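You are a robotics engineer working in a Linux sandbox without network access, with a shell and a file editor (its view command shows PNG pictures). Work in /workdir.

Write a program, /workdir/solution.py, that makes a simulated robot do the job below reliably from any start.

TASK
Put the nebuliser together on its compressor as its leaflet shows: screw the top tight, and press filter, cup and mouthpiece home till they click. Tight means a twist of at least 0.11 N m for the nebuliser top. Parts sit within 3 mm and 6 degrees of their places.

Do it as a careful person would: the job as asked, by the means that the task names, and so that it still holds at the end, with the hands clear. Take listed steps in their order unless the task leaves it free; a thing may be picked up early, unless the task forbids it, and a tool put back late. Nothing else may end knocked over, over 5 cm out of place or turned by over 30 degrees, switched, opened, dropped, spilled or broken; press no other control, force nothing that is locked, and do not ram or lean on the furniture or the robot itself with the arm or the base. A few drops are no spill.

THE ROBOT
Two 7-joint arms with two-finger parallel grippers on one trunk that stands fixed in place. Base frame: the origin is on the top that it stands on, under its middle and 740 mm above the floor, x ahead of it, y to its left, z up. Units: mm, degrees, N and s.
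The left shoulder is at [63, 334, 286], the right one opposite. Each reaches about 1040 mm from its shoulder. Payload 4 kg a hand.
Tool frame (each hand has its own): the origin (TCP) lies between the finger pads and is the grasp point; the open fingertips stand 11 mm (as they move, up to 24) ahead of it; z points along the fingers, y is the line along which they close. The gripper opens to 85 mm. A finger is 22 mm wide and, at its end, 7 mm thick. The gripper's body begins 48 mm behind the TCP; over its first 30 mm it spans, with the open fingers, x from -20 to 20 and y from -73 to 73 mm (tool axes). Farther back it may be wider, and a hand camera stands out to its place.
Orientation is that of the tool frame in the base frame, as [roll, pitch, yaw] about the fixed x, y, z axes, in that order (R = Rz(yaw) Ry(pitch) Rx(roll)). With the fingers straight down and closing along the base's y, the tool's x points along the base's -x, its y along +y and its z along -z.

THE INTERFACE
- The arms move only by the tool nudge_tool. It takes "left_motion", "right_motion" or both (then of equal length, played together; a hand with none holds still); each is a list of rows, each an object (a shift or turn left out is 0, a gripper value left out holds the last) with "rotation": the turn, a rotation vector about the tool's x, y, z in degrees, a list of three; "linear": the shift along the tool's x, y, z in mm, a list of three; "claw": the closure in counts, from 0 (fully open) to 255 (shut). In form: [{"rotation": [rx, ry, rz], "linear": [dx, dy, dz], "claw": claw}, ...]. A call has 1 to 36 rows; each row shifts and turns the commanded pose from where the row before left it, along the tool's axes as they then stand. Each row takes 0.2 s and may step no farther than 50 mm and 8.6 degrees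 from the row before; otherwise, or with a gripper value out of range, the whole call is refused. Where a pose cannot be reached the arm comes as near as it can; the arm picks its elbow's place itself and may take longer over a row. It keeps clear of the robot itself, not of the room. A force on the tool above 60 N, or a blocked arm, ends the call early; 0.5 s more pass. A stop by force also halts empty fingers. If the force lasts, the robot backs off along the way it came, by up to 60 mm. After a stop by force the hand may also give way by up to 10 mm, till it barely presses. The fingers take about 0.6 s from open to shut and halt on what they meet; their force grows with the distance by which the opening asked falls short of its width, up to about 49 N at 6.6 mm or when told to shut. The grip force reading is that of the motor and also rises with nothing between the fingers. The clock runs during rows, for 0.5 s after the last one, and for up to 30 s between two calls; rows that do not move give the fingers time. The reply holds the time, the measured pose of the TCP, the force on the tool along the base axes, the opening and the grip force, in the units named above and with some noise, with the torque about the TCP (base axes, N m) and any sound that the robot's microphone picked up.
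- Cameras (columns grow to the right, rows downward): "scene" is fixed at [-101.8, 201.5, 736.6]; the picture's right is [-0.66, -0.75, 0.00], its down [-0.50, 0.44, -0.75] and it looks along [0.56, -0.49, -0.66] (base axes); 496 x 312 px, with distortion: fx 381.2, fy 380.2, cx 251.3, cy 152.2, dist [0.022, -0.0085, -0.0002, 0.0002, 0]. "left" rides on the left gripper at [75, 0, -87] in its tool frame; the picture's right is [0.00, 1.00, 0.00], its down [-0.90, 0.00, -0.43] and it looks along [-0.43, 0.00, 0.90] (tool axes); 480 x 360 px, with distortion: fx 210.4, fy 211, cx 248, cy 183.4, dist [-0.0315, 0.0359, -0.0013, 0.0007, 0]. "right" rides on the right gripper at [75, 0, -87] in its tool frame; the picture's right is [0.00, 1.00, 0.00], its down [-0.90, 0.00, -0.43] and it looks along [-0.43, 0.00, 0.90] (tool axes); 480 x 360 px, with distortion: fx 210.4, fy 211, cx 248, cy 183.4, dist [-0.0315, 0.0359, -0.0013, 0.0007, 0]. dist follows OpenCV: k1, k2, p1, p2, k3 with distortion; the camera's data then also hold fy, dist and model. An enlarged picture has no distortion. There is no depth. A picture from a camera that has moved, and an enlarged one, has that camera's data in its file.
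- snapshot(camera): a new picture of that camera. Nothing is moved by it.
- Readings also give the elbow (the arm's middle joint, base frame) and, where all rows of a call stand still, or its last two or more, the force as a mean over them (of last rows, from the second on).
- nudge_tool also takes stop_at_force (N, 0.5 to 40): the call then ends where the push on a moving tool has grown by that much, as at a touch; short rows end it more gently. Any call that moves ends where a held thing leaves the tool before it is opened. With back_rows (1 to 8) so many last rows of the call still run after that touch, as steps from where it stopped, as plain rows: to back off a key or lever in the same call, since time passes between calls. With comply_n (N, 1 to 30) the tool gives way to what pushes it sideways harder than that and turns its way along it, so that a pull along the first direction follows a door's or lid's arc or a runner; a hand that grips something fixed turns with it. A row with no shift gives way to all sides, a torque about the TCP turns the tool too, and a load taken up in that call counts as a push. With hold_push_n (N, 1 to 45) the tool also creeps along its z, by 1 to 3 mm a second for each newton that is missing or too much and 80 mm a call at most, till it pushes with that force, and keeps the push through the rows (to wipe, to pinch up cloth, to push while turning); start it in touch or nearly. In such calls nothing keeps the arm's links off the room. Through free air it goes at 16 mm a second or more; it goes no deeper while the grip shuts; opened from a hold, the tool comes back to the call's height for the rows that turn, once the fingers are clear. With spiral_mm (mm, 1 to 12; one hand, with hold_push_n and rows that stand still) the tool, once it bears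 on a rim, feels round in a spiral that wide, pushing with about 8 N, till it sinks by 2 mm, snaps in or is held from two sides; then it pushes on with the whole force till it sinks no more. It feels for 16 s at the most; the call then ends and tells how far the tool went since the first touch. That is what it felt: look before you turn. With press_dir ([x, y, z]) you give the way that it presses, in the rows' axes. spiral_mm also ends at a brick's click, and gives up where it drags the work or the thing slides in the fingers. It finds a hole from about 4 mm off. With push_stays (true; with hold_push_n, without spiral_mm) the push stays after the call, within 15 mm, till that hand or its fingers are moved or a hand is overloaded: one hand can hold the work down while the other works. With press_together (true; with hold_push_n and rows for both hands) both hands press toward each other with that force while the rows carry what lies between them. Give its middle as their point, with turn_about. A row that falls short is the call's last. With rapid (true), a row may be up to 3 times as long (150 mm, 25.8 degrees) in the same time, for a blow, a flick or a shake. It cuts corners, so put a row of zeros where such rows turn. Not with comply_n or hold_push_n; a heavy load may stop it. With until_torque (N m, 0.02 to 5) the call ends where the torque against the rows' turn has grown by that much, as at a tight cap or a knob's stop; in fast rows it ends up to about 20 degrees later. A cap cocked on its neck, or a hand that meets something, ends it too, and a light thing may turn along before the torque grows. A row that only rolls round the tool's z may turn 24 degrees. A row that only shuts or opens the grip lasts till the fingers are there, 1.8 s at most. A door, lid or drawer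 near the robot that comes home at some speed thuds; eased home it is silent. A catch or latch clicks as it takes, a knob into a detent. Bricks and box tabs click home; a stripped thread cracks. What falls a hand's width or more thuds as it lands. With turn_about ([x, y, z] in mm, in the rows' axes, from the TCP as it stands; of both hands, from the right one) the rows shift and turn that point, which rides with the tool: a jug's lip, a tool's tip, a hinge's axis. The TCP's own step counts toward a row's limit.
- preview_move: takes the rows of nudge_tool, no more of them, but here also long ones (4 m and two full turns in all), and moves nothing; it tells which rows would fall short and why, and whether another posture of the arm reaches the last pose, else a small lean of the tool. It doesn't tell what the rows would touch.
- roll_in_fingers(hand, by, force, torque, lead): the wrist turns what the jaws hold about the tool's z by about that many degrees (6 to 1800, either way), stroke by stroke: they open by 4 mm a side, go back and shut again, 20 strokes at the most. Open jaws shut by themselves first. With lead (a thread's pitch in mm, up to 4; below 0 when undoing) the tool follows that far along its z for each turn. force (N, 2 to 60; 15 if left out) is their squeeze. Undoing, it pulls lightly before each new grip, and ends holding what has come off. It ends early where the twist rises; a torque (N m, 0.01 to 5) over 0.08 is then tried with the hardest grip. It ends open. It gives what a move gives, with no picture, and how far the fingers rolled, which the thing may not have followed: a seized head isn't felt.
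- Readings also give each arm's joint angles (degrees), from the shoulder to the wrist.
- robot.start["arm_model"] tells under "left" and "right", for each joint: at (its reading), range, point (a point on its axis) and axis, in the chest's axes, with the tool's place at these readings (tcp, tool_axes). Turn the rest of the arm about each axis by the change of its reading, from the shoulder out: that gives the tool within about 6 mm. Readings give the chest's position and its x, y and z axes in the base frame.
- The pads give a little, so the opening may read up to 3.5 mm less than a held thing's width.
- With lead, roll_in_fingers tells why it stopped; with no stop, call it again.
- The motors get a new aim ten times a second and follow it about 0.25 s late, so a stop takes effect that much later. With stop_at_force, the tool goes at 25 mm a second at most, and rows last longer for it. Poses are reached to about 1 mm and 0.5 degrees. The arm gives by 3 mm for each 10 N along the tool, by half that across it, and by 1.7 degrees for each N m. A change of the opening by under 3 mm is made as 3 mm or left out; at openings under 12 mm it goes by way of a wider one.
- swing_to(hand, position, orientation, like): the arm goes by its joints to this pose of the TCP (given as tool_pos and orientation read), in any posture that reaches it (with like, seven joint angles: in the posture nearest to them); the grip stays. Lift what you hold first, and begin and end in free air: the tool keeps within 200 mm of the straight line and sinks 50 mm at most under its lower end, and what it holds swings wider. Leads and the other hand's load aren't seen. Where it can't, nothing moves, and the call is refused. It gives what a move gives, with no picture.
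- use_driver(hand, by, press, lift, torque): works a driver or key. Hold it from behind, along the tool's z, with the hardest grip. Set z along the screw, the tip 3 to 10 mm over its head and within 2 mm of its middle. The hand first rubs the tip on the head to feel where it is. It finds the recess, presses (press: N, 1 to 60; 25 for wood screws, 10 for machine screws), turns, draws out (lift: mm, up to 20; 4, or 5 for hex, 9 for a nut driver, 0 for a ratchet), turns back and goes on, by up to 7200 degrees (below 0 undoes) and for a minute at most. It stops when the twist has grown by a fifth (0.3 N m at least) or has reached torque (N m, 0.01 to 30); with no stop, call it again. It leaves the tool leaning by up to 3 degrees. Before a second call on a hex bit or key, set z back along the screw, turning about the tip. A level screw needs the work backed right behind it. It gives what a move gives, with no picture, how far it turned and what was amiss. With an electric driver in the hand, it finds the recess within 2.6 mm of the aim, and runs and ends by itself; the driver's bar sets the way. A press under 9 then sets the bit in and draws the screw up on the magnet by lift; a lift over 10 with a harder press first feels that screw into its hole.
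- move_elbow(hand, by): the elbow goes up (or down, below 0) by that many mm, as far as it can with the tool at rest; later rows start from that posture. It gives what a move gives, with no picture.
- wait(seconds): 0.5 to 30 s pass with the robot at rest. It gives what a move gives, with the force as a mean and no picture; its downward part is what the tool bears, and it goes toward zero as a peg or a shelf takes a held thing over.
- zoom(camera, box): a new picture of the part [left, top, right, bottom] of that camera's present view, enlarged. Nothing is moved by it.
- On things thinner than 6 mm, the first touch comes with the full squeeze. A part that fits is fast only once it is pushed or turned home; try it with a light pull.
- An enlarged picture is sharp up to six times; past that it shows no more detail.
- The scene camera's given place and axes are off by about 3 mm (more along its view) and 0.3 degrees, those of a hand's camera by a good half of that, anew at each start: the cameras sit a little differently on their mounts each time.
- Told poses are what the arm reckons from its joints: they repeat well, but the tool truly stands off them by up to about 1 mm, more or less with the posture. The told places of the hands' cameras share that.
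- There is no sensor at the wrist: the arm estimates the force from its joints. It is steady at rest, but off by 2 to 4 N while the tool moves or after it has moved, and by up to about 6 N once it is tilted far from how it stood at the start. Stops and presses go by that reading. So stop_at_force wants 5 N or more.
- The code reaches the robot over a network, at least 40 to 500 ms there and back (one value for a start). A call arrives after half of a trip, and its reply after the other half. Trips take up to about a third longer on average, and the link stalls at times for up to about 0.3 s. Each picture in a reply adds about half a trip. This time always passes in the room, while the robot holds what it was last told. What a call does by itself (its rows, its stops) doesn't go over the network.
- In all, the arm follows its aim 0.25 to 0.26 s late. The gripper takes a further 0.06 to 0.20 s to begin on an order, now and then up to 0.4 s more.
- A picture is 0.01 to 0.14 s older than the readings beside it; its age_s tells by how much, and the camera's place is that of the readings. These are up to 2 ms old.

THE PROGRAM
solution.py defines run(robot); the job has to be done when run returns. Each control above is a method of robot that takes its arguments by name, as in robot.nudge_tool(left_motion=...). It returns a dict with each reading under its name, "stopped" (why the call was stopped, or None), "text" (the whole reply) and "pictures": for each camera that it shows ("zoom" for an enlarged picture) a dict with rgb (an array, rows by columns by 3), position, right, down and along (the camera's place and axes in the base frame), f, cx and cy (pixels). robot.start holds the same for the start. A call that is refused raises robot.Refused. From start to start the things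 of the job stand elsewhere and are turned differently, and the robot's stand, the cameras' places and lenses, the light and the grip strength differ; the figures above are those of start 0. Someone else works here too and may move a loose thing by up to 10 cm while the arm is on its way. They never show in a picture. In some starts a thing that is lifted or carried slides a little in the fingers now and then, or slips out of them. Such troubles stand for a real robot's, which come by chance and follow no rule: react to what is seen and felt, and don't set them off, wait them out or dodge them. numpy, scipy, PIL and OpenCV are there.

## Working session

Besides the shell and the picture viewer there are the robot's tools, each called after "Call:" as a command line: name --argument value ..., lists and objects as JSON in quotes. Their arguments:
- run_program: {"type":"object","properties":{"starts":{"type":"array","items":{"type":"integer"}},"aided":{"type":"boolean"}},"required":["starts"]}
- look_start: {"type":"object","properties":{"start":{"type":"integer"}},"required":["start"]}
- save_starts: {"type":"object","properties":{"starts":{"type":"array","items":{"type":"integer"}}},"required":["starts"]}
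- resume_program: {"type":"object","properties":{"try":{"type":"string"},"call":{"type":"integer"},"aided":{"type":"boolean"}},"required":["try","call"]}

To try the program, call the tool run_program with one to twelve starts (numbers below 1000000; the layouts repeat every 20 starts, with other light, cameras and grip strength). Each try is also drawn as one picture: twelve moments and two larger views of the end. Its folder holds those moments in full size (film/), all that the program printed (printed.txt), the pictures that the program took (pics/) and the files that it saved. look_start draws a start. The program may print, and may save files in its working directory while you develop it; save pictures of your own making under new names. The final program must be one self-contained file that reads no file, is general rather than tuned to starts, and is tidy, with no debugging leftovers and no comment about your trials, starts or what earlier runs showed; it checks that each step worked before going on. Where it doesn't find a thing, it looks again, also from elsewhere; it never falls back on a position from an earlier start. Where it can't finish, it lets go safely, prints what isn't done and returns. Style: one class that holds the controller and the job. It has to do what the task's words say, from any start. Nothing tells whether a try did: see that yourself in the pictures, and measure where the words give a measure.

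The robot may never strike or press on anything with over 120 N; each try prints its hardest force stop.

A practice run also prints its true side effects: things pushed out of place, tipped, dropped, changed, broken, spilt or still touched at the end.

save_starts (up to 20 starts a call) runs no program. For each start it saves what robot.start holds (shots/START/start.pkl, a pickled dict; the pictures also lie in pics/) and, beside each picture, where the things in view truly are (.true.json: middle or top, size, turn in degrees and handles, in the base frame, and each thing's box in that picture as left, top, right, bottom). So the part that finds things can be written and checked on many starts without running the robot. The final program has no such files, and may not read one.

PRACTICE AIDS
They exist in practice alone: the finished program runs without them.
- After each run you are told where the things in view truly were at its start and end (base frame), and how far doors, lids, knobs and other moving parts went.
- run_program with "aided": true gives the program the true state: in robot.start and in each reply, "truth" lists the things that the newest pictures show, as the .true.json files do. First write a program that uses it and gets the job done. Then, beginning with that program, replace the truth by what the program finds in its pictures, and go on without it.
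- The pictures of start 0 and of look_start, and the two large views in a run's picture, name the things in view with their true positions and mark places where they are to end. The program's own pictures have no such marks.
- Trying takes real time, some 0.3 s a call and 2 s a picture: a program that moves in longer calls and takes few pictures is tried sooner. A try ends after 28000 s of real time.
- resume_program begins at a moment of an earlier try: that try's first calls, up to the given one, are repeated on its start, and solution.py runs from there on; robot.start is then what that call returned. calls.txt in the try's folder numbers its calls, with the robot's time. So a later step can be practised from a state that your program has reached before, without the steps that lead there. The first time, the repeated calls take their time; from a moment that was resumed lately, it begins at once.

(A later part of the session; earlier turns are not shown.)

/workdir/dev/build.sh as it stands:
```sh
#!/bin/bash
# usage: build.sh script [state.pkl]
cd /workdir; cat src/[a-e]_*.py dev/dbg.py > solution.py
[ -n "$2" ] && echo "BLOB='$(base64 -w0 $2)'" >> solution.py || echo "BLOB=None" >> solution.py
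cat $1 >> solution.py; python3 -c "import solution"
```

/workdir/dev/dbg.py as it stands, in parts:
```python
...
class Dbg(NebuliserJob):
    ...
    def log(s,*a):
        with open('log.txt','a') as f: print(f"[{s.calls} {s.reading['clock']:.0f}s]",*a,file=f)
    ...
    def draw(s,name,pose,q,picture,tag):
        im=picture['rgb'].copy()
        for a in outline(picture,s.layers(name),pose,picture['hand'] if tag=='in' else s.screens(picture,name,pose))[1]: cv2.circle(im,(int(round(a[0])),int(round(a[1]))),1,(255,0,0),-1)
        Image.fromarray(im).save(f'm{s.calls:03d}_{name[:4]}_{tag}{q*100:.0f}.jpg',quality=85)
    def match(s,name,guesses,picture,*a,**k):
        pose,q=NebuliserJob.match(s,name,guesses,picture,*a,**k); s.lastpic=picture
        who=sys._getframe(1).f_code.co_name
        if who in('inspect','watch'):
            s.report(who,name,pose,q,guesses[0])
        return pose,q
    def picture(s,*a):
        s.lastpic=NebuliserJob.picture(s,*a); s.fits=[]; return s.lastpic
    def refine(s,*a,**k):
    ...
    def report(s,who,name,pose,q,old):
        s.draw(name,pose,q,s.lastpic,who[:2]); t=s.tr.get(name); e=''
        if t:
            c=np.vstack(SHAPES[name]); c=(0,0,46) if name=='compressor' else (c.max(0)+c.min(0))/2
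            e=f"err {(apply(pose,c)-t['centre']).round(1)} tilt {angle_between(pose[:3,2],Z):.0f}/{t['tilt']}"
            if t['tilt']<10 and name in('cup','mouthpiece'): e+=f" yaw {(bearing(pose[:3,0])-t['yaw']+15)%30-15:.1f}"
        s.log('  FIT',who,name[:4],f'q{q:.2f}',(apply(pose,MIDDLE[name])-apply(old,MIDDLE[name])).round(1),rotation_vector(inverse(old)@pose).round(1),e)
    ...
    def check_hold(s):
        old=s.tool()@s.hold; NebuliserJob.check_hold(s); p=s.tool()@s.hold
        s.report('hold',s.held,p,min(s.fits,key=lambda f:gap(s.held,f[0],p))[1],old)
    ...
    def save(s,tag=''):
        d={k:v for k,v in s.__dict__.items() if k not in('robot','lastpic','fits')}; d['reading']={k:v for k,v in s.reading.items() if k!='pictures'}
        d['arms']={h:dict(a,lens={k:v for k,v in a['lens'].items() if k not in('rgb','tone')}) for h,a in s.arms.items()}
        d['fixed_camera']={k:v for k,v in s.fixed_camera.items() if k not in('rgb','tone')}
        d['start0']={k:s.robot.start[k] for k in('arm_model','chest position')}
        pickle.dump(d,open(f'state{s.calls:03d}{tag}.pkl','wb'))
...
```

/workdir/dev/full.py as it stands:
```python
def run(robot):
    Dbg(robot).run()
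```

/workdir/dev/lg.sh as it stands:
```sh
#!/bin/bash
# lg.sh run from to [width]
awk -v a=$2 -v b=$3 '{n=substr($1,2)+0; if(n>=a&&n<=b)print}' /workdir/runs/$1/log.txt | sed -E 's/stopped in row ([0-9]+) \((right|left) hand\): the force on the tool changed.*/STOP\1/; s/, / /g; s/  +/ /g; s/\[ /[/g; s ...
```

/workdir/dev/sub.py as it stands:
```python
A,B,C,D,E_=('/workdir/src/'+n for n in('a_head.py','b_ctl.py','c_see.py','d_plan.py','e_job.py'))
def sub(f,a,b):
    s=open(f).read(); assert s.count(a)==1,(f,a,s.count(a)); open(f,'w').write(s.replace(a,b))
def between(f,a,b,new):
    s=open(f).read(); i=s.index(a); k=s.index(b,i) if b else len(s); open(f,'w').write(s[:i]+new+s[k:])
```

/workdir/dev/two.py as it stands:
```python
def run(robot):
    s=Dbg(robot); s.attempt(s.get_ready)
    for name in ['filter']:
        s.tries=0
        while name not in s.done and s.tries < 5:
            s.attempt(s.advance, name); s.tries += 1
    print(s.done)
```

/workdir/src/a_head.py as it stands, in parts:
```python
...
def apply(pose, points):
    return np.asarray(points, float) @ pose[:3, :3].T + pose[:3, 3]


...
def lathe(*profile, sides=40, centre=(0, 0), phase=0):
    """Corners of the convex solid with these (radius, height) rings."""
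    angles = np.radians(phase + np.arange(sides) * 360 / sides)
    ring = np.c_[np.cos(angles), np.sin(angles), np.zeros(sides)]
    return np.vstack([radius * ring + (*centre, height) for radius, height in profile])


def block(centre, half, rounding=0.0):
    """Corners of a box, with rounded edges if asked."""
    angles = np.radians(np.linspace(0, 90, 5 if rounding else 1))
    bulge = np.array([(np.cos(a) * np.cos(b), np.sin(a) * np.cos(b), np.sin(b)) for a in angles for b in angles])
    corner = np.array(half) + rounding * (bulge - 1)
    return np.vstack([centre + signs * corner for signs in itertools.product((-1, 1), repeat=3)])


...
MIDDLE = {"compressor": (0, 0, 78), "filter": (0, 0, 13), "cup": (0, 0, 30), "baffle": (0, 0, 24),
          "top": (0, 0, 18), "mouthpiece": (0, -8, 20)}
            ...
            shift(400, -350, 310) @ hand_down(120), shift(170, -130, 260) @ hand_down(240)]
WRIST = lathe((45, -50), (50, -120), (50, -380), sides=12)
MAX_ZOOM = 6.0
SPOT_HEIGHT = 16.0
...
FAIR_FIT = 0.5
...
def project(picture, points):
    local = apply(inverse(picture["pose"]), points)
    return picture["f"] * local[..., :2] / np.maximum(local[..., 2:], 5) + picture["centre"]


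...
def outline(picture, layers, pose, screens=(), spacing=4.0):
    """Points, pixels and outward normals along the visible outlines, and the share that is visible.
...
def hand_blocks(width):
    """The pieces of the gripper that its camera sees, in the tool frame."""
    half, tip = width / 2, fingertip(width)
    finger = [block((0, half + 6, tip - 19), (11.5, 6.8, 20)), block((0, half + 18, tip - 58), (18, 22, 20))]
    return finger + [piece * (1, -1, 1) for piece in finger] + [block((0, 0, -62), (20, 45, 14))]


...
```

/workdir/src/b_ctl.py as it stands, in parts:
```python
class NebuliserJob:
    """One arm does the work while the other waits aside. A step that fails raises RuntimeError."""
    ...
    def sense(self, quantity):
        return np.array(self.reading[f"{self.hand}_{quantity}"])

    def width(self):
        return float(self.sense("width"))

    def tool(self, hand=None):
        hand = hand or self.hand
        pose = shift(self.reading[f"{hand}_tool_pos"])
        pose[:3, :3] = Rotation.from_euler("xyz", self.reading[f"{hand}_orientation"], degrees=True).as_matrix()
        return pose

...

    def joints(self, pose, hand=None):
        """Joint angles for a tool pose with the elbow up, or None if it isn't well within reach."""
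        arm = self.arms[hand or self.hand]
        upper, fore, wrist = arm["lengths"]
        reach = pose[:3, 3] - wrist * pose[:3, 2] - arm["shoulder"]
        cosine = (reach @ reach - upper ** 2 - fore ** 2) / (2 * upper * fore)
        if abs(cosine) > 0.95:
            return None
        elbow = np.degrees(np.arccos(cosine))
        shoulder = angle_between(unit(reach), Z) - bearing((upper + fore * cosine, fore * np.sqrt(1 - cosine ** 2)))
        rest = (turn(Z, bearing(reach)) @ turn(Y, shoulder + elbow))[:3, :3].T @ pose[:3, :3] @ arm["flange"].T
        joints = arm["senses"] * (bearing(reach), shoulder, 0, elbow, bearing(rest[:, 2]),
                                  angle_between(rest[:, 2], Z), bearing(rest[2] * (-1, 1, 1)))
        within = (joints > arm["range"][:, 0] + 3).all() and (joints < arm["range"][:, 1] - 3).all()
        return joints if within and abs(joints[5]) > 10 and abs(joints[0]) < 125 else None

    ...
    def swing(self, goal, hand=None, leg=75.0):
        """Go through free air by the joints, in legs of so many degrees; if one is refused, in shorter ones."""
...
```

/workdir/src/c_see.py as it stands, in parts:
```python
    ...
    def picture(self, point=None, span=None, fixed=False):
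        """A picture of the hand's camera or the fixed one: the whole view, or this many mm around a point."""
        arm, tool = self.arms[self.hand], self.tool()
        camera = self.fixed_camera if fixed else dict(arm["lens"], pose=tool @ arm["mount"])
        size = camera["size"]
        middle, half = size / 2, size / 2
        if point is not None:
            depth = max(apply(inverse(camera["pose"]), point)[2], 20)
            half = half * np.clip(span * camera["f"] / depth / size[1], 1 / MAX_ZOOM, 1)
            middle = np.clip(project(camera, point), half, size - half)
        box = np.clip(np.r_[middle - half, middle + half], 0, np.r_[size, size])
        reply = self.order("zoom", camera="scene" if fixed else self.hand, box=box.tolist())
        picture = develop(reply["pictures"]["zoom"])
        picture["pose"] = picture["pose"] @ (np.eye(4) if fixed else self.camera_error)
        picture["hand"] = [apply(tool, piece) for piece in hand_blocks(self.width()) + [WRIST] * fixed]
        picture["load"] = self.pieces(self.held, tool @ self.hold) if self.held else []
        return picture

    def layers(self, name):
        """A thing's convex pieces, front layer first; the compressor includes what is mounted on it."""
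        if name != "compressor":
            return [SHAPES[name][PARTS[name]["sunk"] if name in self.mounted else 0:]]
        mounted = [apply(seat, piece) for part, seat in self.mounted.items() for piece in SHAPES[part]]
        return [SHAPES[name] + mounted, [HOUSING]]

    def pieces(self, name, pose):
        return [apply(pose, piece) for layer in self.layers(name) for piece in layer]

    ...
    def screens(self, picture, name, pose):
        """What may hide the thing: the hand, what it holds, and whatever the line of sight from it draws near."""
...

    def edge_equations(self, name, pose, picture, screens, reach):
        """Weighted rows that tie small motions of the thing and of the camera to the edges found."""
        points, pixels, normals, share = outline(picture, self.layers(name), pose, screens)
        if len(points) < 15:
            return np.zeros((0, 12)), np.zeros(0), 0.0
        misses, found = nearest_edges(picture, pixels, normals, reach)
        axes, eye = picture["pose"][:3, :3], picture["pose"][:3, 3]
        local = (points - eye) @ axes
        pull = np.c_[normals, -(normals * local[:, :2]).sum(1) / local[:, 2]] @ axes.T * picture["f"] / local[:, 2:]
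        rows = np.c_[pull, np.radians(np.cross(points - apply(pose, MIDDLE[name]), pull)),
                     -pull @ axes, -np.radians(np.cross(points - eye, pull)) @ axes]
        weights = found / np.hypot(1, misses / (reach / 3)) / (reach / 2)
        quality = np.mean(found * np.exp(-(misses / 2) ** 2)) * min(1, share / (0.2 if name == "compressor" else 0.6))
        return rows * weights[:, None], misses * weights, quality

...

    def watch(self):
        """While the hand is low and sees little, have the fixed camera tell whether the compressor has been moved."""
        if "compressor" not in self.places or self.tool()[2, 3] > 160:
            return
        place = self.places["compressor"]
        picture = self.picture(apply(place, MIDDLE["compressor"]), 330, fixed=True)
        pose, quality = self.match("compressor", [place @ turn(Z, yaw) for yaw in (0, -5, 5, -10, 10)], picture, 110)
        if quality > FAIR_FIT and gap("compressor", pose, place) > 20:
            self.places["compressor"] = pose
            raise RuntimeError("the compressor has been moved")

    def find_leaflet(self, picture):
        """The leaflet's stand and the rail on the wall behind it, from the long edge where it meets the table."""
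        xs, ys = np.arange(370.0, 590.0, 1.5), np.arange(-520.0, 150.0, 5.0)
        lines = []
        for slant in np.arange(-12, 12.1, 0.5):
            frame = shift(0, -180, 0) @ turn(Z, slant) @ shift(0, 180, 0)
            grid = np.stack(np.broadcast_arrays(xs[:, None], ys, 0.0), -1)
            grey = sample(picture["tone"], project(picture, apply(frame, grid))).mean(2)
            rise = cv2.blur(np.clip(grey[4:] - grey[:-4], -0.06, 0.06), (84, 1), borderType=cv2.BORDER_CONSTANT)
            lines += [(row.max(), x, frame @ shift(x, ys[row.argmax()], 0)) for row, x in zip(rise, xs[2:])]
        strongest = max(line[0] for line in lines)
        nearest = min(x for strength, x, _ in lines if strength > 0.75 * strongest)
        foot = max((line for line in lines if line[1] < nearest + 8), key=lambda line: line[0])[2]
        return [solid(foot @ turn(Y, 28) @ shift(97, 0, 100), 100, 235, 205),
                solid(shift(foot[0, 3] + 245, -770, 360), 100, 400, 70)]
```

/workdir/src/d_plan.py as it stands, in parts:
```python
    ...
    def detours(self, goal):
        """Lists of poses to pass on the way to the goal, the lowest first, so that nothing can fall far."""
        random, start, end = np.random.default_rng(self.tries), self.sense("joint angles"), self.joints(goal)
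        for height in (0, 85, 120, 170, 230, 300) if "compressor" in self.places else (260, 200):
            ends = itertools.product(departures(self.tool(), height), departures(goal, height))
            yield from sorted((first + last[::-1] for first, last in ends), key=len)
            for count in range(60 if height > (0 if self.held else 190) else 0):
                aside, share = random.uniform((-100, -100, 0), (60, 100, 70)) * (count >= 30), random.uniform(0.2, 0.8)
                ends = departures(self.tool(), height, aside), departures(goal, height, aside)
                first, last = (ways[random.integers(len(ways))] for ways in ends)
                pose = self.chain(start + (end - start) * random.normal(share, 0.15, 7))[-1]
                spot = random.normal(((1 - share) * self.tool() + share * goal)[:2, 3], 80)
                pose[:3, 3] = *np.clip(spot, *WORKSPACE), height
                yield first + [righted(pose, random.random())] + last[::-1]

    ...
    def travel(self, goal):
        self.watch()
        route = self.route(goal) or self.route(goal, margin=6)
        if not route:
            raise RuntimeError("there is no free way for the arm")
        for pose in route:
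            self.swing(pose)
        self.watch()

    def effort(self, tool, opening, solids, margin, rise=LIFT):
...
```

```bash
cd /workdir && cat src/e_job.py
```

```text
    # ------------------------------------------------------------------ handling

    def change_hands(self):
        self.travel(LOOKOUTS[0])
        self.swing(PARKS[self.hand])
        self.hand, self.idle_hand = self.idle_hand, self.hand
        self.camera_error, self.calibrated = np.eye(4), False
        self.swing(LOOKOUTS[0])

    def missing(self):
        names = sorted(SHAPES, key=lambda name: name in ("cup", "mouthpiece"))
        return [name for name in names if name not in (*self.places, *self.mounted, self.held)]

    def survey(self):
        """Look the table over until everything is found; after several fruitless tries, begin from elsewhere."""
        for count, index in enumerate(np.roll(range(len(LOOKOUTS)), min(3 - self.tries, 0))):
            if self.joints(LOOKOUTS[index]) is None or (count and not self.missing()):
                continue
            self.travel(LOOKOUTS[index])
            picture = self.picture()
            if index == 0:
                self.overview = picture
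            for name, place in list(self.places.items()):
                if outline(picture, self.layers(name), place, self.screens(picture, name, place))[3] > 0.7:
                    self.confirm(name, 12)
            for name in self.missing():
                self.search(name, self.spots(picture, name)[:6])
        if self.overview:
            self.clutter = [solid(shift(spot[:2], 0), 26, 13) for spot in self.spots(self.overview, "clutter")]
        if "compressor" not in self.places:
            raise RuntimeError("the compressor is nowhere to be seen")

    def calibrate(self):
        """Find how the hand's camera sits on its mount from three views of the compressor."""
        place, views = grounded("compressor", self.places["compressor"]), []
        middle = apply(place, MIDDLE["compressor"])
        for aside, height in ((-85, 200), (85, 200), (0, 290)):
            height += 40 * ("cup" in self.mounted)
            stand = shift(middle[:2], height) @ hand_down(self.facing(middle) + aside) @ shift(-20, 0, 0)
            self.travel(self.within_reach(stand))
            self.order("wait", seconds=0.5)
            picture = self.picture(middle, 170)
            views.append((picture, self.screens(picture, "compressor", place)))
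        freedom = leeway(np.eye(4), (10, 10, 0.01), (0.01, 0.01, 5))
        pose, quality, error = self.refine("compressor", place, views, freedom, calibrate=True)
        if quality < FAIR_FIT:
            raise RuntimeError("the views of the compressor don't agree")
        self.places["compressor"], self.camera_error, self.calibrated = pose, error, True

    def check_hold(self):
        """Make sure that the part is still between the fingers, and see whether it has slid."""
        self.check_grip()
        name, tool = self.held, self.tool()
        expected = tool @ self.hold
        picture = self.picture(apply(expected, MIDDLE[name]), 95)
        pinch = tool @ up(fingertip(self.width()) - 8)
        guesses = [pinch @ turn(Y, tip) @ inverse(pinch) @ expected for tip in sorted(range(-40, 41, 5), key=abs)]
        freedom = leeway(tool, (2, 0.3, 2), (0.3, 1.5, 0.3), expected[:3, 2], 8)
        fits = [self.refine(name, expected, [(picture, picture["hand"])], freedom / 400)[:2],
                self.match(name, [expected], picture, 8, freedom), self.match(name, guesses, picture, 15, freedom)]
        if max(quality for _, quality in fits) < GOOD_FIT:
            away = unit(apply(expected, MIDDLE[name]) - picture["pose"][:3, 3])
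            fits += [self.match(name, [shift(slide * away) @ guess for guess in guesses[:7]], picture, 18, freedom)
                     for slide in (-16, -8, 8, 16, 24)]
        pose, quality = max(fits, key=lambda fit: fit[1] - 0.08 * np.log1p(gap(name, fit[0], expected)))
        if quality > (FAIR_FIT if gap(name, pose, expected) < 8 else GOOD_FIT):
            self.hold = inverse(tool) @ pose

    def pick(self, name, tool, width, play):
        grasp = inverse(levelled(name, self.places[name])) @ tool

        def target(place):
            """The grasp on the part as it now lies; a standing cup is taken by two facets, so that it won't turn."""
            held_by = inverse(place) @ levelled(name, place) @ grasp
            askew = bearing(held_by[:3, 1]) % CUP_FACET - CUP_FACET / 2
            return place @ turn(Z, -askew if name == "cup" and place[2, 2] > 0.99 else 0) @ held_by

        self.jaws(width + play)
        self.travel(tool @ up(-HOVER))
        self.approach(target(self.verify(name)) @ up(-HOVER / 2))
        self.approach(target(self.locate(name, 5)))
        place = self.locate(name, 3)
        self.jaws(width - 9)
        if not self.gripping() or abs(self.width() - width) > 5:
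            raise RuntimeError(f"the fingers didn't get the {name}")
        place = self.places.pop(name) if self.confirm(name, 4) else place
        self.held, self.hold = name, inverse(self.tool()) @ place
        if self.glide(up(LIFT) @ self.aim, stop_at_force=10) and self.gripping():
            self.held = None
            raise RuntimeError(f"the {name} is stuck")
        self.check_hold()

    def let_go(self):
        self.jaws(self.width() + JAW_PLAY)
        self.held = None
        self.withdraw()

    def lay_down(self):
        name, place = self.held, self.stopover()
        self.travel(up(LIFT) @ place @ inverse(self.hold))
        self.check_hold()
        if not self.glide(up(8) @ place @ inverse(self.hold), settle=2, stop_at_force=10):
            self.glide(up(-4) @ place @ inverse(self.hold), stride=1.5, stop_at_force=6)
        self.check_grip()
        self.let_go()
        self.search(name, [spot_of(name, grounded(name, place))])

    def lower_and_leave(self):
        """The last resort for a part still in the hand: straight down until something bears it."""
        self.glide(up(-lowest(self.held, self.aim @ self.hold) - 3) @ self.aim, stride=6, stop_at_force=6)
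        self.let_go()

    # ------------------------------------------------------------------ assembling

    def insert(self, seat):
        """Set the held part into its place, far enough for it to stay there by itself."""
        name, part = self.held, PARTS[self.held]

        def above(height):
            return up(height) @ self.places["compressor"] @ seat @ inverse(self.hold)

        def stands_out():
            self.locate("compressor")
            self.check_hold()
            return self.tool()[2, 3] - above(0)[2, 3]

        self.travel(above(part["entry"] + LIFT))
        for _ in range(4):
            stands_out()
            goal = above(part["entry"] + 4)
            if gap(name, self.aim @ self.hold, goal @ self.hold) < 0.7 or self.glide(goal, settle=2, stop_at_force=10):
                break
        self.glide(above(-5), stride=2, stop_at_force=8)
        height = stands_out()
        if height > part["play"]:
            self.nudge([{}] * 3, hold_push_n=9, spiral_mm=3, press_dir=(-self.tool()[2, :3]).tolist())
            self.aim = self.tool()
            height = stands_out()
        if height > part["play"]:
            self.glide(up(LIFT) @ self.aim, stride=6)
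            self.lay_down()
            raise RuntimeError(f"the {name} didn't go into its place")
        if height > WOBBLY_HEIGHT:
            self.glide(above(-3), stride=2, stop_at_force=20)
            height = stands_out()
        self.mounted[name] = part["seat"] @ up(height)
        self.let_go()

    def over(self, name, height, width=0.0):
        """The upright pose with the fingertips this high over a part's seat."""
        point = apply(self.places["compressor"] @ PARTS[name]["seat"], (0, 0, height + fingertip(width)))
        return shift(point) @ hand_down(self.facing(point))

    def inspect(self, name):
        """Make sure that a part sits in its place; gives its height over the seat. If askew, it counts as loose."""
        part = PARTS[name]
        self.travel(self.within_reach(self.over(name, tallness(name) + HOVER)))
        seat = self.locate("compressor") @ part["seat"]
        picture = self.picture(apply(seat, (0, 0, 0.7 * tallness(name))), 100)
        self.mounted[name] = part["seat"]
        spins = range(-36, 37, 6) if part["period"] == 360 else [0]
        freedom = leeway(seat, (0.1, 0.1, 3), (0.05, 0.05, 0.05 + max(spins)))
        view = picture, picture["hand"] + [apply(seat, piece) for piece in SHAPES[name][1:part["sunk"]]]
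        pose, quality, _ = max(
            (self.refine(name, seat @ up(height) @ turn(Z, spin), [view], freedom)
             for height, spin in itertools.product(range(0, part["entry"], 4), spins)), key=lambda fit: fit[1])
        error = inverse(seat) @ pose
        seen = quality > FAIR_FIT and error[2, 3] > -5
        straight = length(error[:2, 3]) < PLACE_TOLERANCE and length(rotation_vector(error)) < TURN_TOLERANCE
        if seen and straight and error[2, 3] < part["play"]:
            self.mounted[name] = part["seat"] @ up(error[2, 3])
            return error[2, 3]
        if not self.clicked and not self.screwed:
            del self.mounted[name]
            tips = [tip * turn(Z, heading)[:3, 0] for tip in (0, 12, 24) for heading in range(0, 360 if tip else 1, 45)]
            guesses = [seat @ up(part["play"]) @ turn(tip) @ turn(Z, spin)
                       for tip in tips for spin in range(0, part["period"] or 1, 10)]
            askew, quality = self.match(name, guesses, picture, 15, leeway(seat, (3, 3, 3), (3, 3, 8)))
            if seen or quality > GOOD_FIT:
                self.places[name] = pose if seen else askew
        raise RuntimeError(f"the {name} doesn't sit in its place")

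    def press(self, name):
        """Push a part home with the fingertips, harder step by step, until it clicks."""
        height, width = self.inspect(name), PARTS[name]["press"]
        home = self.over(name, tallness(name), width)
        self.jaws(width)
        self.approach(up(height + 6) @ home)
        self.locate("compressor", 3)
        unloaded = self.sense("ft_force")
        for _ in range(18):
            push = self.sense("ft_force") - unloaded
            height = self.tool()[2, 3] - home[2, 3]
            if push[2] > (SEATING_PUSH if self.clicked else PRESS_LIMIT) or height < -4:
                break
            self.glide(shift(0.2 * push[:2] * (push[2] > 6), -3) @ self.aim, stride=3, settle=2)
        self.glide(up(height + 5) @ home, stride=8)
        self.glide(up(HOVER) @ home)
        if abs(height) > (PLACE_TOLERANCE if self.clicked else 0.6):
            raise RuntimeError(f"the {name} didn't click home")

    def stroke(self, width):
        """Grip the top and give it a turn of the wrist, in small steps near the thread's end; tells if it is tight.

        It is tight when the twist stays well over the drift of its reading, or takes the compressor along.
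        """
        heading, home = self.locate("compressor", 3)[:3, 0], self.over("top", 2, width)
        angle, twist, resisted = -80, 0.0, False

        def pose(ahead, push=2.0):
            left = max(THREAD_TURN - self.screwed - ahead, 0)
            return up(THREAD_LEAD * left / 360 - push) @ home @ turn(Z, angle + ahead)

        self.glide(pose(0, push=0))
        self.jaws(0)
        if abs(self.width() - width) > 4:
            raise RuntimeError("the fingers didn't get the top")
        self.glide(pose(0))
        while angle < 80:
            free_run = 0 if resisted else min(80 - angle, THREAD_TURN - 45 - self.screwed)
            if free_run > 8:
                resisted = self.glide(pose(free_run), twist=6, until_torque=0.35)
            else:
                self.glide(pose(4), twist=2)
            turned = rotation_vector(inverse(home) @ self.aim)[2].round() - angle
            angle, self.screwed = angle + turned, self.screwed + turned
            last_twist, twist = twist, self.sense("ft_torque")[2]
            last_heading, heading = heading, self.locate("compressor")[:3, 0]
            if min(twist, last_twist) > TIGHT_TWIST or angle_between(heading, last_heading) > 2:
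                if free_run <= 8:
                    return True
                resisted = True
        self.glide(pose(0, push=0))
        self.jaws(width + JAW_PLAY)
        return False

    def screw(self):
        width = PARTS["top"]["grips"][0][1]
        height = self.inspect("top")
        self.jaws(width + JAW_PLAY)
        self.approach(self.over("top", height + 2, width))
        if not any(self.stroke(width) for _ in range(6)):
            raise RuntimeError("the top doesn't get tight")
        self.let_go()
        if self.inspect("top") > PLACE_TOLERANCE:
            raise RuntimeError("the top stands too high")

    # ------------------------------------------------------------------ the job

    def advance(self, name):
        """Do the next things that this part needs, as far as they go in one run."""
        if self.hand == "left" and not self.held and self.tries % 5 == 0:
            self.change_hands()
        if self.tries and self.tries % 4 == 0:
            self.places.pop(name, None)
        self.survey()
        if not self.calibrated:
            self.calibrate()
        if not self.held:
            loose = name in self.places
            grasp = loose and (self.best_grasp(name, JAW_PLAY) or self.best_grasp(name, CRAMPED_PLAY))
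            can_swap = not loose or self.reaches(apply(self.places[name], MIDDLE[name]), self.idle_hand)
            if (loose and not grasp) or (can_swap and self.joints(self.over(name, 5)) is None):
                return self.change_hands()
            if grasp:
                self.pick(name, *grasp)
        if self.held:
            effort, seat = self.best_seat(name, self.hold, self.width())
            if np.isinf(effort):
                return self.lay_down()
            self.insert(seat)
        if name == "top":
            self.screw()
        elif "press" in PARTS[name]:
            self.press(name)
        else:
            self.inspect(name)
        self.mounted[name] = PARTS[name]["seat"]
        self.done.append(name)

    def back_off(self):
        """Go back to free air; a part that the hand carries stays in it."""
        if self.gripping() and not self.held:
            self.jaws(self.width() + JAW_PLAY)
        self.glide(shift(self.refuge[:3, 3] - self.aim[:3, 3]) @ self.aim)
        self.check_grip()

    def attempt(self, step, *arguments):
        """Try a step; after a setback, say so and get the hand clear."""
        try:
            step(*arguments)
        except RuntimeError as setback:
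            print(f"Setback: {setback}.")
            with contextlib.suppress(RuntimeError):
                self.back_off()

    def get_ready(self):
        self.swing(PARKS[self.idle_hand], self.idle_hand)
        self.swing(LOOKOUTS[0])
        self.fixtures += self.find_leaflet(self.picture())

    def run(self):
        self.attempt(self.get_ready)
        for name in PARTS:
            self.tries, self.clicked, self.screwed = 0, False, 0.0
            while name not in self.done and self.tries < MOST_TRIES:
                self.attempt(self.advance, name)
                self.tries += 1
            if name not in self.done:
                break
        for step in (self.lay_down, self.lay_down, self.lower_and_leave):
            if self.held:
                self.attempt(step)
        self.attempt(self.travel, LOOKOUTS[0])
        undone = [name for name in PARTS if name not in self.done]
        print(f"Not done: {', '.join(undone)}." if undone else "The nebuliser is put together.")
```

```bash
cd /workdir && python3 - <<'E'
p='dev/dbg.py'; t=open(p).read()
t=t.replace("def picture(s,*a):\n        s.lastpic=NebuliserJob.picture(s,*a);","def picture(s,*a,**k):\n        s.lastpic=NebuliserJob.picture(s,*a,**k);")
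open(p,'w').write(t)
E
grep -n "def picture" -A1 dev/dbg.py; dev/build.sh dev/two.py
```

```text
35:    def picture(s,*a,**k):
36-        s.lastpic=NebuliserJob.picture(s,*a,**k); s.fits=[]; return s.lastpic
```

Call:
run_program --starts '[92,88,67]' --aided true

```text
start 92: the program ran to its end; ended at 92 s after 70 calls; force stops 0; side effects: none; picture: runs/042_start92/film.png
truly, at the start (base frame, mm): nebuliser compressor middle [256.0, -78.0, 46.0], turned 4.0 degrees; green baffle middle [263.0, 33.0, 28.0], turned 56.0 degrees; yellow air filter middle [106.0, -176.0, 11.0], turned -85.0 degrees; medicine cup middle [169.0, -243.0, 19.0], turned -13.0 degrees; nebuliser top middle [106.0, -111.0, 23.0], turned -132.0 degrees; white mouthpiece middle [338.0, -252.0, 13.0], turned 170.0 degrees; nebuliser leaflet middle [520.0, -140.0, 133.0], turned -86.0 degrees; yellow pot lid middle [300.0, 107.0, 6.0], turned -65.0 degrees
truly, at the end (base frame, mm): nebuliser compressor middle [256.0, -78.0, 46.0], turned 4.0 degrees; green baffle middle [263.0, 33.0, 28.0], turned 56.0 degrees; yellow air filter middle [301.0, -91.0, 89.0], turned -111.0 degrees; medicine cup middle [169.0, -243.0, 19.0], turned -13.0 degrees; nebuliser top middle [106.0, -111.0, 23.0], turned -132.0 degrees; white mouthpiece middle [338.0, -252.0, 13.0], turned 170.0 degrees; nebuliser leaflet middle [520.0, -140.0, 133.0], turned -86.0 degrees; yellow pot lid middle [300.0, 107.0, 6.0], turned -65.0 degrees; blue pot lid middle [223.0, 108.0, 6.0], turned -87.0 degrees; orange pot lid middle [154.0, 109.0, 6.0], turned -109.0 degrees; red pot lid middle [298.0, 182.0, 6.0], turned -76.0 degrees; teal pot lid middle [369.0, 183.0, 6.0], turned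 -54.0 degrees; purple pot lid middle [222.0, 181.0, 6.0], turned -98.0 degrees; green pot lid middle [156.0, 180.0, 6.0], turned -120.0 degrees; carousel leaflet middle [527.0, 380.0, 133.0], turned -90.0 degrees; carousel base middle [258.0, 340.0, 41.0], turned -90.0 degrees
['filter']

start 88: the program ran to its end; ended at 125 s after 85 calls; force stops 0; side effects: none; picture: runs/042_start88/film.png
truly, at the start (base frame, mm): nebuliser compressor middle [413.0, -72.0, 46.0], turned 111.0 degrees; green baffle middle [192.0, 3.0, 28.0], turned 91.0 degrees; yellow air filter middle [290.0, -77.0, 11.0], turned 82.0 degrees; medicine cup middle [243.0, -206.0, 19.0], turned -61.0 degrees; nebuliser top middle [364.0, -302.0, 23.0], turned 52.0 degrees; white mouthpiece middle [138.0, -78.0, 13.0], turned 167.0 degrees; nebuliser leaflet middle [623.0, -189.0, 133.0], turned -90.0 degrees; yellow pot lid middle [400.0, 107.0, 6.0], turned -65.0 degrees; teal pot lid middle [469.0, 183.0, 6.0], turned -54.0 degrees; red pot lid middle [398.0, 182.0, 6.0], turned -76.0 degrees; blue pot lid middle [323.0, 108.0, 6.0], turned -87.0 degrees; purple pot lid middle [322.0, 181.0, 6.0], turned -98.0 degrees; orange pot lid middle [254.0, 109.0, 6.0], turned -109.0 degrees
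truly, at the end (base frame, mm): nebuliser compressor middle [421.0, -166.0, 46.0], turned 112.0 degrees; green baffle middle [192.0, 3.0, 28.0], turned 91.0 degrees; yellow air filter middle [420.0, -120.0, 89.0], turned 89.0 degrees; medicine cup middle [243.0, -206.0, 19.0], turned -61.0 degrees; nebuliser top middle [364.0, -302.0, 23.0], turned 52.0 degrees; white mouthpiece middle [138.0, -78.0, 13.0], turned 167.0 degrees; nebuliser leaflet middle [623.0, -189.0, 133.0], turned -90.0 degrees; yellow pot lid middle [400.0, 107.0, 6.0], turned -65.0 degrees; blue pot lid middle [323.0, 108.0, 6.0], turned -87.0 degrees; orange pot lid middle [254.0, 109.0, 6.0], turned -109.0 degrees; red pot lid middle [398.0, 182.0, 6.0], turned -76.0 degrees; teal pot lid middle [469.0, 183.0, 6.0], turned -54.0 degrees; purple pot lid middle [322.0, 181.0, 6.0], turned -98.0 degrees; green pot lid middle [256.0, 180.0, 6.0], turned -120.0 degrees; carousel base middle [358.0, 340.0, 41.0], turned -90.0 degrees; carousel leaflet middle [627.0, 380.0, 133.0], turned -90.0 degrees
[48] Setback: the compressor has been moved.
['filter']

start 67: the program ran to its end; ended at 99 s after 84 calls; force stops 0; side effects: none; picture: runs/042_start67/film.png
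truly, at the start (base frame, mm): nebuliser compressor middle [294.0, -161.0, 46.0], turned 162.0 degrees; green baffle middle [236.0, -38.0, 28.0], turned -80.0 degrees; yellow air filter middle [308.0, -280.0, 11.0], turned -26.0 degrees; medicine cup middle [141.0, -180.0, 19.0], turned 46.0 degrees; white mouthpiece middle [283.0, -355.0, 13.0], turned 148.0 degrees; nebuliser leaflet middle [535.0, -151.0, 133.0], turned -85.0 degrees; teal pot lid middle [419.0, 133.0, 6.0], turned -54.0 degrees; yellow pot lid middle [350.0, 57.0, 6.0], turned -65.0 degrees; red pot lid middle [348.0, 132.0, 6.0], turned -76.0 degrees; blue pot lid middle [273.0, 58.0, 6.0], turned -87.0 degrees; carousel leaflet middle [577.0, 330.0, 133.0], turned -90.0 degrees; purple pot lid middle [272.0, 131.0, 6.0], turned -98.0 degrees
truly, at the end (base frame, mm): nebuliser compressor middle [294.0, -161.0, 46.0], turned 162.0 degrees; green baffle middle [236.0, -38.0, 28.0], turned -80.0 degrees; yellow air filter middle [257.0, -132.0, 89.0], turned 92.0 degrees; medicine cup middle [141.0, -180.0, 19.0], turned 46.0 degrees; white mouthpiece middle [283.0, -355.0, 13.0], turned 148.0 degrees; blue pot lid middle [273.0, 58.0, 6.0], turned -87.0 degrees; orange pot lid middle [204.0, 59.0, 6.0], turned -109.0 degrees; yellow pot lid middle [350.0, 57.0, 6.0], turned -65.0 degrees; nebuliser leaflet middle [535.0, -151.0, 133.0], turned -85.0 degrees; purple pot lid middle [272.0, 131.0, 6.0], turned -98.0 degrees; green pot lid middle [206.0, 130.0, 6.0], turned -120.0 degrees; red pot lid middle [348.0, 132.0, 6.0], turned -76.0 degrees; teal pot lid middle [419.0, 133.0, 6.0], turned -54.0 degrees; carousel leaflet middle [577.0, 330.0, 133.0], turned -90.0 degrees; carousel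 base middle [308.0, 290.0, 41.0], turned -90.0 degrees
['filter']
```

```bash
cd /workdir && for s in 92 88 67; do echo == $s; grep -h "FIT watch\|MOVED\|!!" runs/042_start$s/log.txt | cut -c1-170; done; ls runs/042_start88/m*_wa* ; cat dev/mont.py
```

```text
== 92
[30 47s]   FIT watch comp q0.35 [-118.4  -27.6   -0. ] [0.  0.  3.4] err [-117.6  -26.7    0. ] tilt 0/0
[40 57s]   FIT watch comp q0.24 [93.9 89.9  0. ] [ 0.  -0.  -1.5] err [94.7 90.8  0. ] tilt 0/0
[43 62s]   FIT watch comp q0.83 [-6.1 -6.7  0. ] [-0.   0.  -0.2] err [-5.2 -5.8  0. ] tilt 0/0
== 88
[35 59s] MOVED compressor ([413.0, -72.0, 46.0], 32) [421.0, -166.0, 46.0] 0
[35 59s]   FIT watch comp q0.23 [-69.  115.5   0. ] [ 0.   0.  -0.8] err [-76.9 209.5   0. ] tilt 0/0
[45 71s]   FIT watch comp q0.49 [  3.7 -97.5  -0. ] [-0.   0.   1.3] err [-4.2 -3.5 -0. ] tilt 0/0
[48 77s]   FIT watch comp q0.86 [  3.8 -98.3  -0. ] [-0.   0.   1.1] err [-4.1 -4.3 -0. ] tilt 0/0
[48 77s] !! the compressor has been moved
[50 79s]   FIT watch comp q0.87 [ 0.1  0.1 -0. ] [-0.  0. -0.] err [-4.  -4.3 -0. ] tilt 0/0
[56 86s]   FIT watch comp q0.80 [-4.5 -3.7 -0. ] [-0.   0.  -0.1] err [-3.8 -4.4 -0. ] tilt 0/0
== 67
[42 52s]   FIT watch comp q0.87 [-1.  -3.4 -0. ] [-0.   0.   0.2] err [-0.9 -3.2 -0. ] tilt 0/0
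[52 62s]   FIT watch comp q0.86 [-1.  -3.4 -0. ] [-0.   0.   0.2] err [-0.9 -3.2 -0. ] tilt 0/0
[57 71s]   FIT watch comp q0.53 [-0.6 -3.6  0. ] [ 0.  0. -0.] err [-0.5 -3.4  0. ] tilt 0/0
runs/042_start88/m035_comp_wa23.jpg
runs/042_start88/m045_comp_wa49.jpg
runs/042_start88/m048_comp_wa86.jpg
runs/042_start88/m050_comp_wa87.jpg
runs/042_start88/m056_comp_wa80.jpg
import sys
from PIL import Image, ImageDraw
def mont(files,out,cols=3,rot=False,scale=1):
    ims=[Image.open(f).convert('RGB') for f in files]
    if rot: ims=[i.rotate(180) for i in ims]
    if scale!=1: ims=[i.resize((int(i.width*scale),int(i.height*scale)),Image.LANCZOS) for i in ims]
    w=max(i.width for i in ims);h=max(i.height for i in ims)
    W=Image.new('RGB',(w*min(cols,len(ims)),h*((len(ims)+cols-1)//cols)))
    for k,(i,f) in enumerate(zip(ims,files)):
        ImageDraw.Draw(i).text((2,2),'/'.join(x for x in f.split('/')[-3:] if x!='pics'),fill=(255,255,0))
        W.paste(i,(w*(k%cols),h*(k//cols)))
    W.save(out)
if __name__=='__main__':
    a=sys.argv[1:]
    mont(a[4:],a[0],int(a[1]),a[2]=='1',float(a[3]))
```

```bash
cd /workdir && python3 dev/mont.py /tmp/m.png 3 0 0.6 runs/042_start88/m035_comp_wa23.jpg runs/042_start88/m045_comp_wa49.jpg runs/042_start88/m048_comp_wa86.jpg runs/042_start92/m0[34]*_wa*; dev/lg.sh 042_start88 30 58
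```

```text
[30] swing [393.5 -84.7 290.5] [180.0 -0.2 36.3] F [0.5 0.4 -1.4] Tz 0.03 w 85.1 0.0 
[31] wait seco [393.5 -84.6 290.3] [180.0 -0.1 36.4] F [0.5 0.4 -1.4] Tz 0.02 w 85.1 0.0 
[32] CAM [-0.05 -1.62 -6.75 -0.08 -0.06 -0.03]
[32] >> best_grasp filter
[32] -> lean 0 w 27 cpu 1.2 [48. 34. -0. 127. -0. 20. -18.]
[32] >> pick filter
[33] nudge [393.5 -84.6 290.3] [180.0 -0.1 36.4] F [0.5 0.3 -1.3] Tz 0.03 w 39.5 0.0 
[34] swing [285.6 -77.8 101.0] [179.9 0.3 30.2] F [0.3 0.1 0.6] Tz 0.14 w 39.5 0.1 
[35] MOVED compressor ([413.0 -72.0 46.0] 32) [421.0 -166.0 46.0] 0
[35] FIT watch comp q0.23 [-69. 115.5 0. ] [0. 0. -0.8] err [-76.9 209.5 0. ] tilt 0/0
[36] FIT conf filt q0.79 [3.7 1. 0.1] [0. -0. -0.] err [-0.3 -0.1 -0.5] tilt 0/0
[37] nudge stop [289.5 -77.6 66.3] [-180.0 0.3 30.2] F [0.4 0.1 0.7] Tz 0.3 w 39.5 0.1 
[38] FIT conf filt q0.88 [-0. 0. -0.] [0. 0. 0.] err [-0.3 -0. -0.5] tilt 0/0
[39] nudge stop [289.8 -77.3 31.2] [-180.0 0.3 30.2] F [-0.5 -0.9 1.0] Tz 0.31 w 39.5 0.1 
[40] FIT conf filt q0.82 [0.3 0.3 0. ] [-0. 0. -0.] err [0. 0.2 -0.5] tilt 0/0
[41] nudge [289.8 -77.3 31.3] [-180.0 0.3 30.2] F [-0.4 -0.9 1.1] Tz 0.3 w 26.8 32.6 
[42] FIT conf filt q0.95 [0.4 -0.8 -0. ] [-0. 0. -0.] err [0.4 -0.6 -0.5] tilt 0/0
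[43] nudge stop [289.5 -77.0 66.1] [-180.0 0.3 30.2] F [-0.8 -0.6 -0.7] Tz 0.14 w 26.8 33.0 
[44] FIT hold filt q0.91 [-0.1 -0. 0.1] [-0. 0. -0.] err [-0. -0.3 0.4] tilt 0/0
[44] >> insert
[45] FIT watch comp q0.49 [3.7 -97.5 -0. ] [-0. 0. 1.3] err [-4.2 -3.5 -0. ] tilt 0/0
[46] swing [139.6 -83.8 85.0] [-179.9 0.4 31.1] F [-1.2 -0.6 -1.0] Tz 0.21 w 26.8 32.9 
[47] swing [411.9 -24.9 153.3] [179.8 0.3 36.1] F [0.3 0.3 -1.0] Tz 0.15 w 26.8 32.2 
[48] FIT watch comp q0.86 [3.8 -98.3 -0. ] [-0. 0. 1.1] err [-4.1 -4.3 -0. ] tilt 0/0
[48] !! the compressor has been moved
[48] >> back_off
[49] nudge [412.0 -24.9 153.6] [179.8 0.3 36.1] F [0.4 0.4 -1.0] Tz 0.14 w 26.8 32.6 
[49] >> advance filter
[49] >> survey
[50] FIT watch comp q0.87 [0.1 0.1 -0. ] [-0. 0. -0.] err [-4. -4.3 -0. ] tilt 0/0
[51] swing [399.9 -200.5 320.7] [179.9 0.0 0.0] F [-0.7 0.8 -1.4] Tz -0.01 w 26.8 32.7 
[53] FIT conf comp q0.92 [4.7 3.6 -0. ] [-0. 0. 0.1] err [0.7 -0.7 -0. ] tilt 0/0
[54] FIT conf top q0.90 [4.2 0.1 3.8] [0. -0. -0.] err [-0.4 -0.3 -0.5] tilt 0/0
[54] >> insert
[55] swing [419.9 -119.3 153.7] [-180.0 0.4 37.6] F [0.0 0.2 -0.6] Tz 0.19 w 26.8 33.1 
[56] FIT watch comp q0.80 [-4.5 -3.7 -0. ] [-0. 0. -0.1] err [-3.8 -4.4 -0. ] tilt 0/0
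[57] FIT conf comp q0.91 [-0.4 0. 0.1] [0. 0. 0.] err [0.3 -0.7 0.1] tilt 0/0
[58] FIT hold filt q0.97 [-0.2 -0.1 0.3] [0.1 -0.2 -0. ] err [0.3 -0.6 0.3] tilt 0/0
```

View /tmp/m.png

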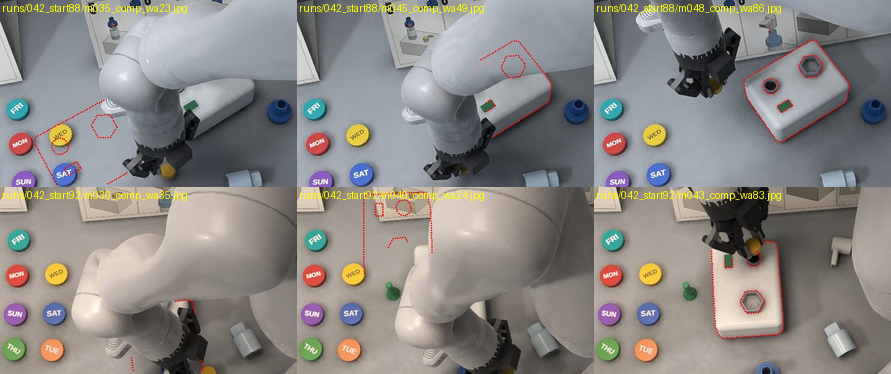

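```bash
cd /workdir && grep -H "MOVED" runs/0[2-4]*_start*/log.txt | sed 's/runs\///; s/\/log.txt//' | awk '{print $1,$2,$4}' | grep compressor | head -40; ls -d runs/0[2-4]*_start* | wc -l; dev/lg.sh 040_start92 22 50 170
```

```text
026_start7:[38 61s] compressor
026_start9:[30 50s] compressor
028_start16:[28 46s] compressor
030_start44:[31 55s] compressor
031_start52:[30 54s] compressor
037_start67:[41 52s] compressor
037_start83:[30 63s] compressor
040_start89:[32 57s] compressor
040_start92:[30 48s] compressor
040_start92:[71 100s] compressor
042_start88:[35 59s] compressor
120
[22] wait seco [271.6 -87.5 200.0] [180.0 0.1 137.2] F [1.2 1.8 -0.2] Tz 0.13 w 85.1 0.1 
[24] swing [259.6 -85.6 244.6] [179.8 -0.1 94.6] F [0.3 0.6 0.4] Tz -0.05 w 85.1 0.1 
[25] swing [244.1 -89.4 289.9] [-179.9 -0.1 52.4] F [0.3 -0.5 -0.3] Tz 0.1 w 85.1 0.2 
[26] wait seco [244.1 -89.5 289.7] [-179.9 -0.1 52.4] F [0.4 -0.6 -0.1] Tz 0.12 w 85.1 0.0 
[27] CAM [1.72 0.5 -1.47 -0.04 0.04 -0. ]
[27] >> best_grasp filter
[27] -> lean 30 w 27 cpu 0.2 [37. 39. -0. 141. -37. 30. 1.]
[27] >> pick filter
[28] nudge [244.1 -89.5 289.7] [-179.9 -0.1 52.4] F [0.3 -0.3 -0.2] Tz 0.11 w 39.5 0.1 
[29] swing [151.5 -172.1 89.7] [179.9 30.0 0.0] F [0.5 -0.4 -0.1] Tz -0.09 w 39.5 0.0 
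[30] MOVED compressor ([256.0 -78.0 46.0] 27) [312.0 -148.0 46.0] 0
[30] FIT conf filt q0.83 [-1.3 -2.8 -0. ] [0. -0. 0.] err [0.9 0.8 -0.5] tilt 0/0
[31] nudge stop [132.8 -175.6 59.3] [179.9 30.0 0.1] F [-0.9 -0.1 -0.1] Tz 0.12 w 39.5 0.1 
[32] FIT conf filt q0.83 [-0.4 0. -0. ] [0. -0. 0.] err [0.5 0.8 -0.5] tilt 0/0
[33] nudge stop [125.7 -175.2 48.0] [-179.8 28.8 0.2] F [-0.5 -0.8 0.8] Tz -0.16 w 39.5 0.0 ['STOP2
[33] !! the hand met something on its way
[33] >> back_off
[34] nudge [152.5 -172.2 88.7] [179.8 30.0 0.0] F [-1.7 -1.5 -0.5] Tz -0.16 w 39.5 0.0 
[34] >> advance filter
[34] >> survey
[35] swing [152.6 -172.0 120.3] [179.8 29.9 0.0] F [-0.6 -0.3 -0.4] Tz -0.11 w 39.5 0.0 
[36] swing [400.2 -200.4 320.5] [180.0 0.0 -0.1] F [0.3 0.5 1.6] Tz 0.07 w 39.5 0.1 
[38] FIT conf baff q0.97 [-0.9 -1. 0.4] [-0. -0. 0.] err [1. 1. -0.] tilt 0/0
[39] FIT conf cup q0.94 [-0.2 -2. 1.4] [-0. 0.1 0.9] err [-0.6 1. 0.1] tilt 90/90
[40] FIT conf mout q0.86 [-0.3 -1.9 0.5] [-0.2 -0. -0. ] err [0.3 1.2 0.5] tilt 90/90
[41] FIT conf filt q0.78 [0.3 0.7 0. ] [0. -0. -0.] err [0.8 1.5 -0.5] tilt 0/0
[41] >> best_grasp filter
[41] -> lean 20 w 27 cpu 0.2 [74. 34. -0. 139. 1. 27. 0.]
[41] >> pick filter
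[42] nudge [399.9 -200.2 320.1] [180.0 0.0 -0.1] F [0.6 0.5 1.6] Tz 0.07 w 39.5 0.1 
[43] swing [113.9 -146.4 95.5] [180.0 19.9 74.9] F [0.4 -0.6 0.1] Tz -0.05 w 39.5 0.0 
[44] FIT conf filt q0.85 [-0.4 -0.6 -0. ] [-0. -0. 0.] err [0.4 0.9 -0.5] tilt 0/0
[45] nudge stop [110.6 -158.5 63.3] [180.0 19.9 74.9] F [0.1 0.4 -0.4] Tz 0.22 w 39.5 0.0 
[46] FIT conf filt q0.77 [0.1 0.1 -0. ] [-0. -0. 0.] err [0.5 1.1 -0.5] tilt 0/0
[47] nudge stop [107.7 -169.7 29.9] [180.0 19.9 74.9] F [1.2 1.0 0.5] Tz 0.08 w 39.5 0.0 
[48] FIT conf filt q0.77 [-0.3 -0. 0. ] [0. -0. 0.] err [0.1 1. -0.5] tilt 0/0
[49] nudge [107.7 -169.5 30.0] [180.0 19.9 74.9] F [0.9 0.9 0.6] Tz 0.08 w 26.9 42.8 
[50] FIT conf filt q0.92 [-0.4 -0.1 -0. ] [0. 0. 0.] err [-0.2 1. -0.5] tilt 0/0
```

```bash
cd /workdir && cat dev/sub.py && cp -r src old/v42 && cd dev && python3 - <<'E'
from sub import *
between(C,'    def watch(self):','    def find_leaflet','''    def watch(self):
        """Make sure, if either camera can tell, that the compressor wasn't moved while the hand was elsewhere."""
        place, doubted = self.places["compressor"], False
        for fixed in (True, False):
            picture = self.picture(apply(place, MIDDLE["compressor"]), 230, fixed)
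            if self.in_view(picture, "compressor"):
                if self.match("compressor", [place], picture, 12)[1] > FAIR_FIT:
                    return
                doubted = True
        if doubted:
            del self.places["compressor"]
            raise RuntimeError("the compressor is no longer where it was")

''')
sub(C,'''        picture["hand"] = [apply(tool, piece) for piece in hand_blocks(self.width()) + [WRIST] * fixed]
''','''        picture["hand"] = [apply(tool, piece) for piece in hand_blocks(self.width())] + (self.limbs() if fixed else [])
''')
sub(C,'''    def edge_equations(''','''    def in_view(self, picture, name):
        """Whether enough of a thing should show in the picture to tell that it is still in its place."""
        place = self.places[name]
        share = outline(picture, self.layers(name), place, self.screens(picture, name, place))[3]
        return share > (0.3 if name == "compressor" else 0.7)

    def edge_equations(''')
sub(E_,'''            for name, place in list(self.places.items()):
                if outline(picture, self.layers(name), place, self.screens(picture, name, place))[3] > 0.7:
''','''            for name in list(self.places):
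                if self.in_view(picture, name):
''')
sub(E_,'''            raise RuntimeError(f"the {name} is stuck")
        self.check_hold()
''','''            raise RuntimeError(f"the {name} is stuck")
        self.check_hold()
        self.watch()
''')
sub(D,'''        self.watch()
        route =''','''        route =''')
sub(D,'''            self.swing(pose)
        self.watch()
''','''            self.swing(pose)
''')
sub(D,'''        for height in (0, 85, 120, 170, 230, 300) if "compressor" in self.places else (260, 200):
''','''        blind = "compressor" not in self.places
        for height in (260, 200) if blind else (0, 85, 120, 170, 230, 300):
''')
sub(D,'''for first, last in ends), key=len)''','''for first, last in ends), key=len, reverse=blind)''')
sub(A,'''WRIST = lathe((45, -50), (50, -120), (50, -380), sides=12)
''','')
sub(B,'''    def joints(self, pose''','''    def limbs(self):
        """The working arm from the gripper to the shoulder as convex pieces."""
        arm = self.arms[self.hand]
        joints = [*apply(self.tool(), [(45, 0, -125), (0, 0, -100), (0, 0, -arm["lengths"][2])]),
                  self.sense("elbow"), arm["shoulder"]]
        balls = [block(joint, [radius] * 3, radius) for joint, radius in zip(joints, (55, 55, 75, 85, 85))]
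        return [np.vstack(pair) for pair in itertools.pairwise(balls)]

    def joints(self, pose''')
p='dbg.py'; t=open(p).read()
t=t.replace("""        if who in('inspect','watch'):
            s.report(who,name,pose,q,guesses[0])""","""        if who in('inspect','watch'):
            s.report(who,name,pose,q,guesses[0])
        if who=='watch': s.log('  share',round(outline(picture,s.layers(name),pose,s.screens(picture,name,pose))[3],2),'fixed' if picture['pose'][2,3]>700 else 'hand')""")
t=t.replace("""        Image.fromarray(im).save(f'm{s.calls""","""        if tag=='wa':
            for pc in picture['hand']: cv2.polylines(im,[cv2.convexHull(np.clip(project(picture,pc),-3000,3000).astype(np.int32))],True,(0,0,255),1)
        Image.fromarray(im).save(f'm{s.calls""")
open(p,'w').write(t)
E
cd .. && awk 'length>120' src/*; dev/build.sh dev/full.py
```

```text
A,B,C,D,E_=('/workdir/src/'+n for n in('a_head.py','b_ctl.py','c_see.py','d_plan.py','e_job.py'))
def sub(f,a,b):
    s=open(f).read(); assert s.count(a)==1,(f,a,s.count(a)); open(f,'w').write(s.replace(a,b))
def between(f,a,b,new):
    s=open(f).read(); i=s.index(a); k=s.index(b,i) if b else len(s); open(f,'w').write(s[:i]+new+s[k:])
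```

```bash
cd /workdir && dev/build.sh dev/two.py
```

```text
(no output)
```

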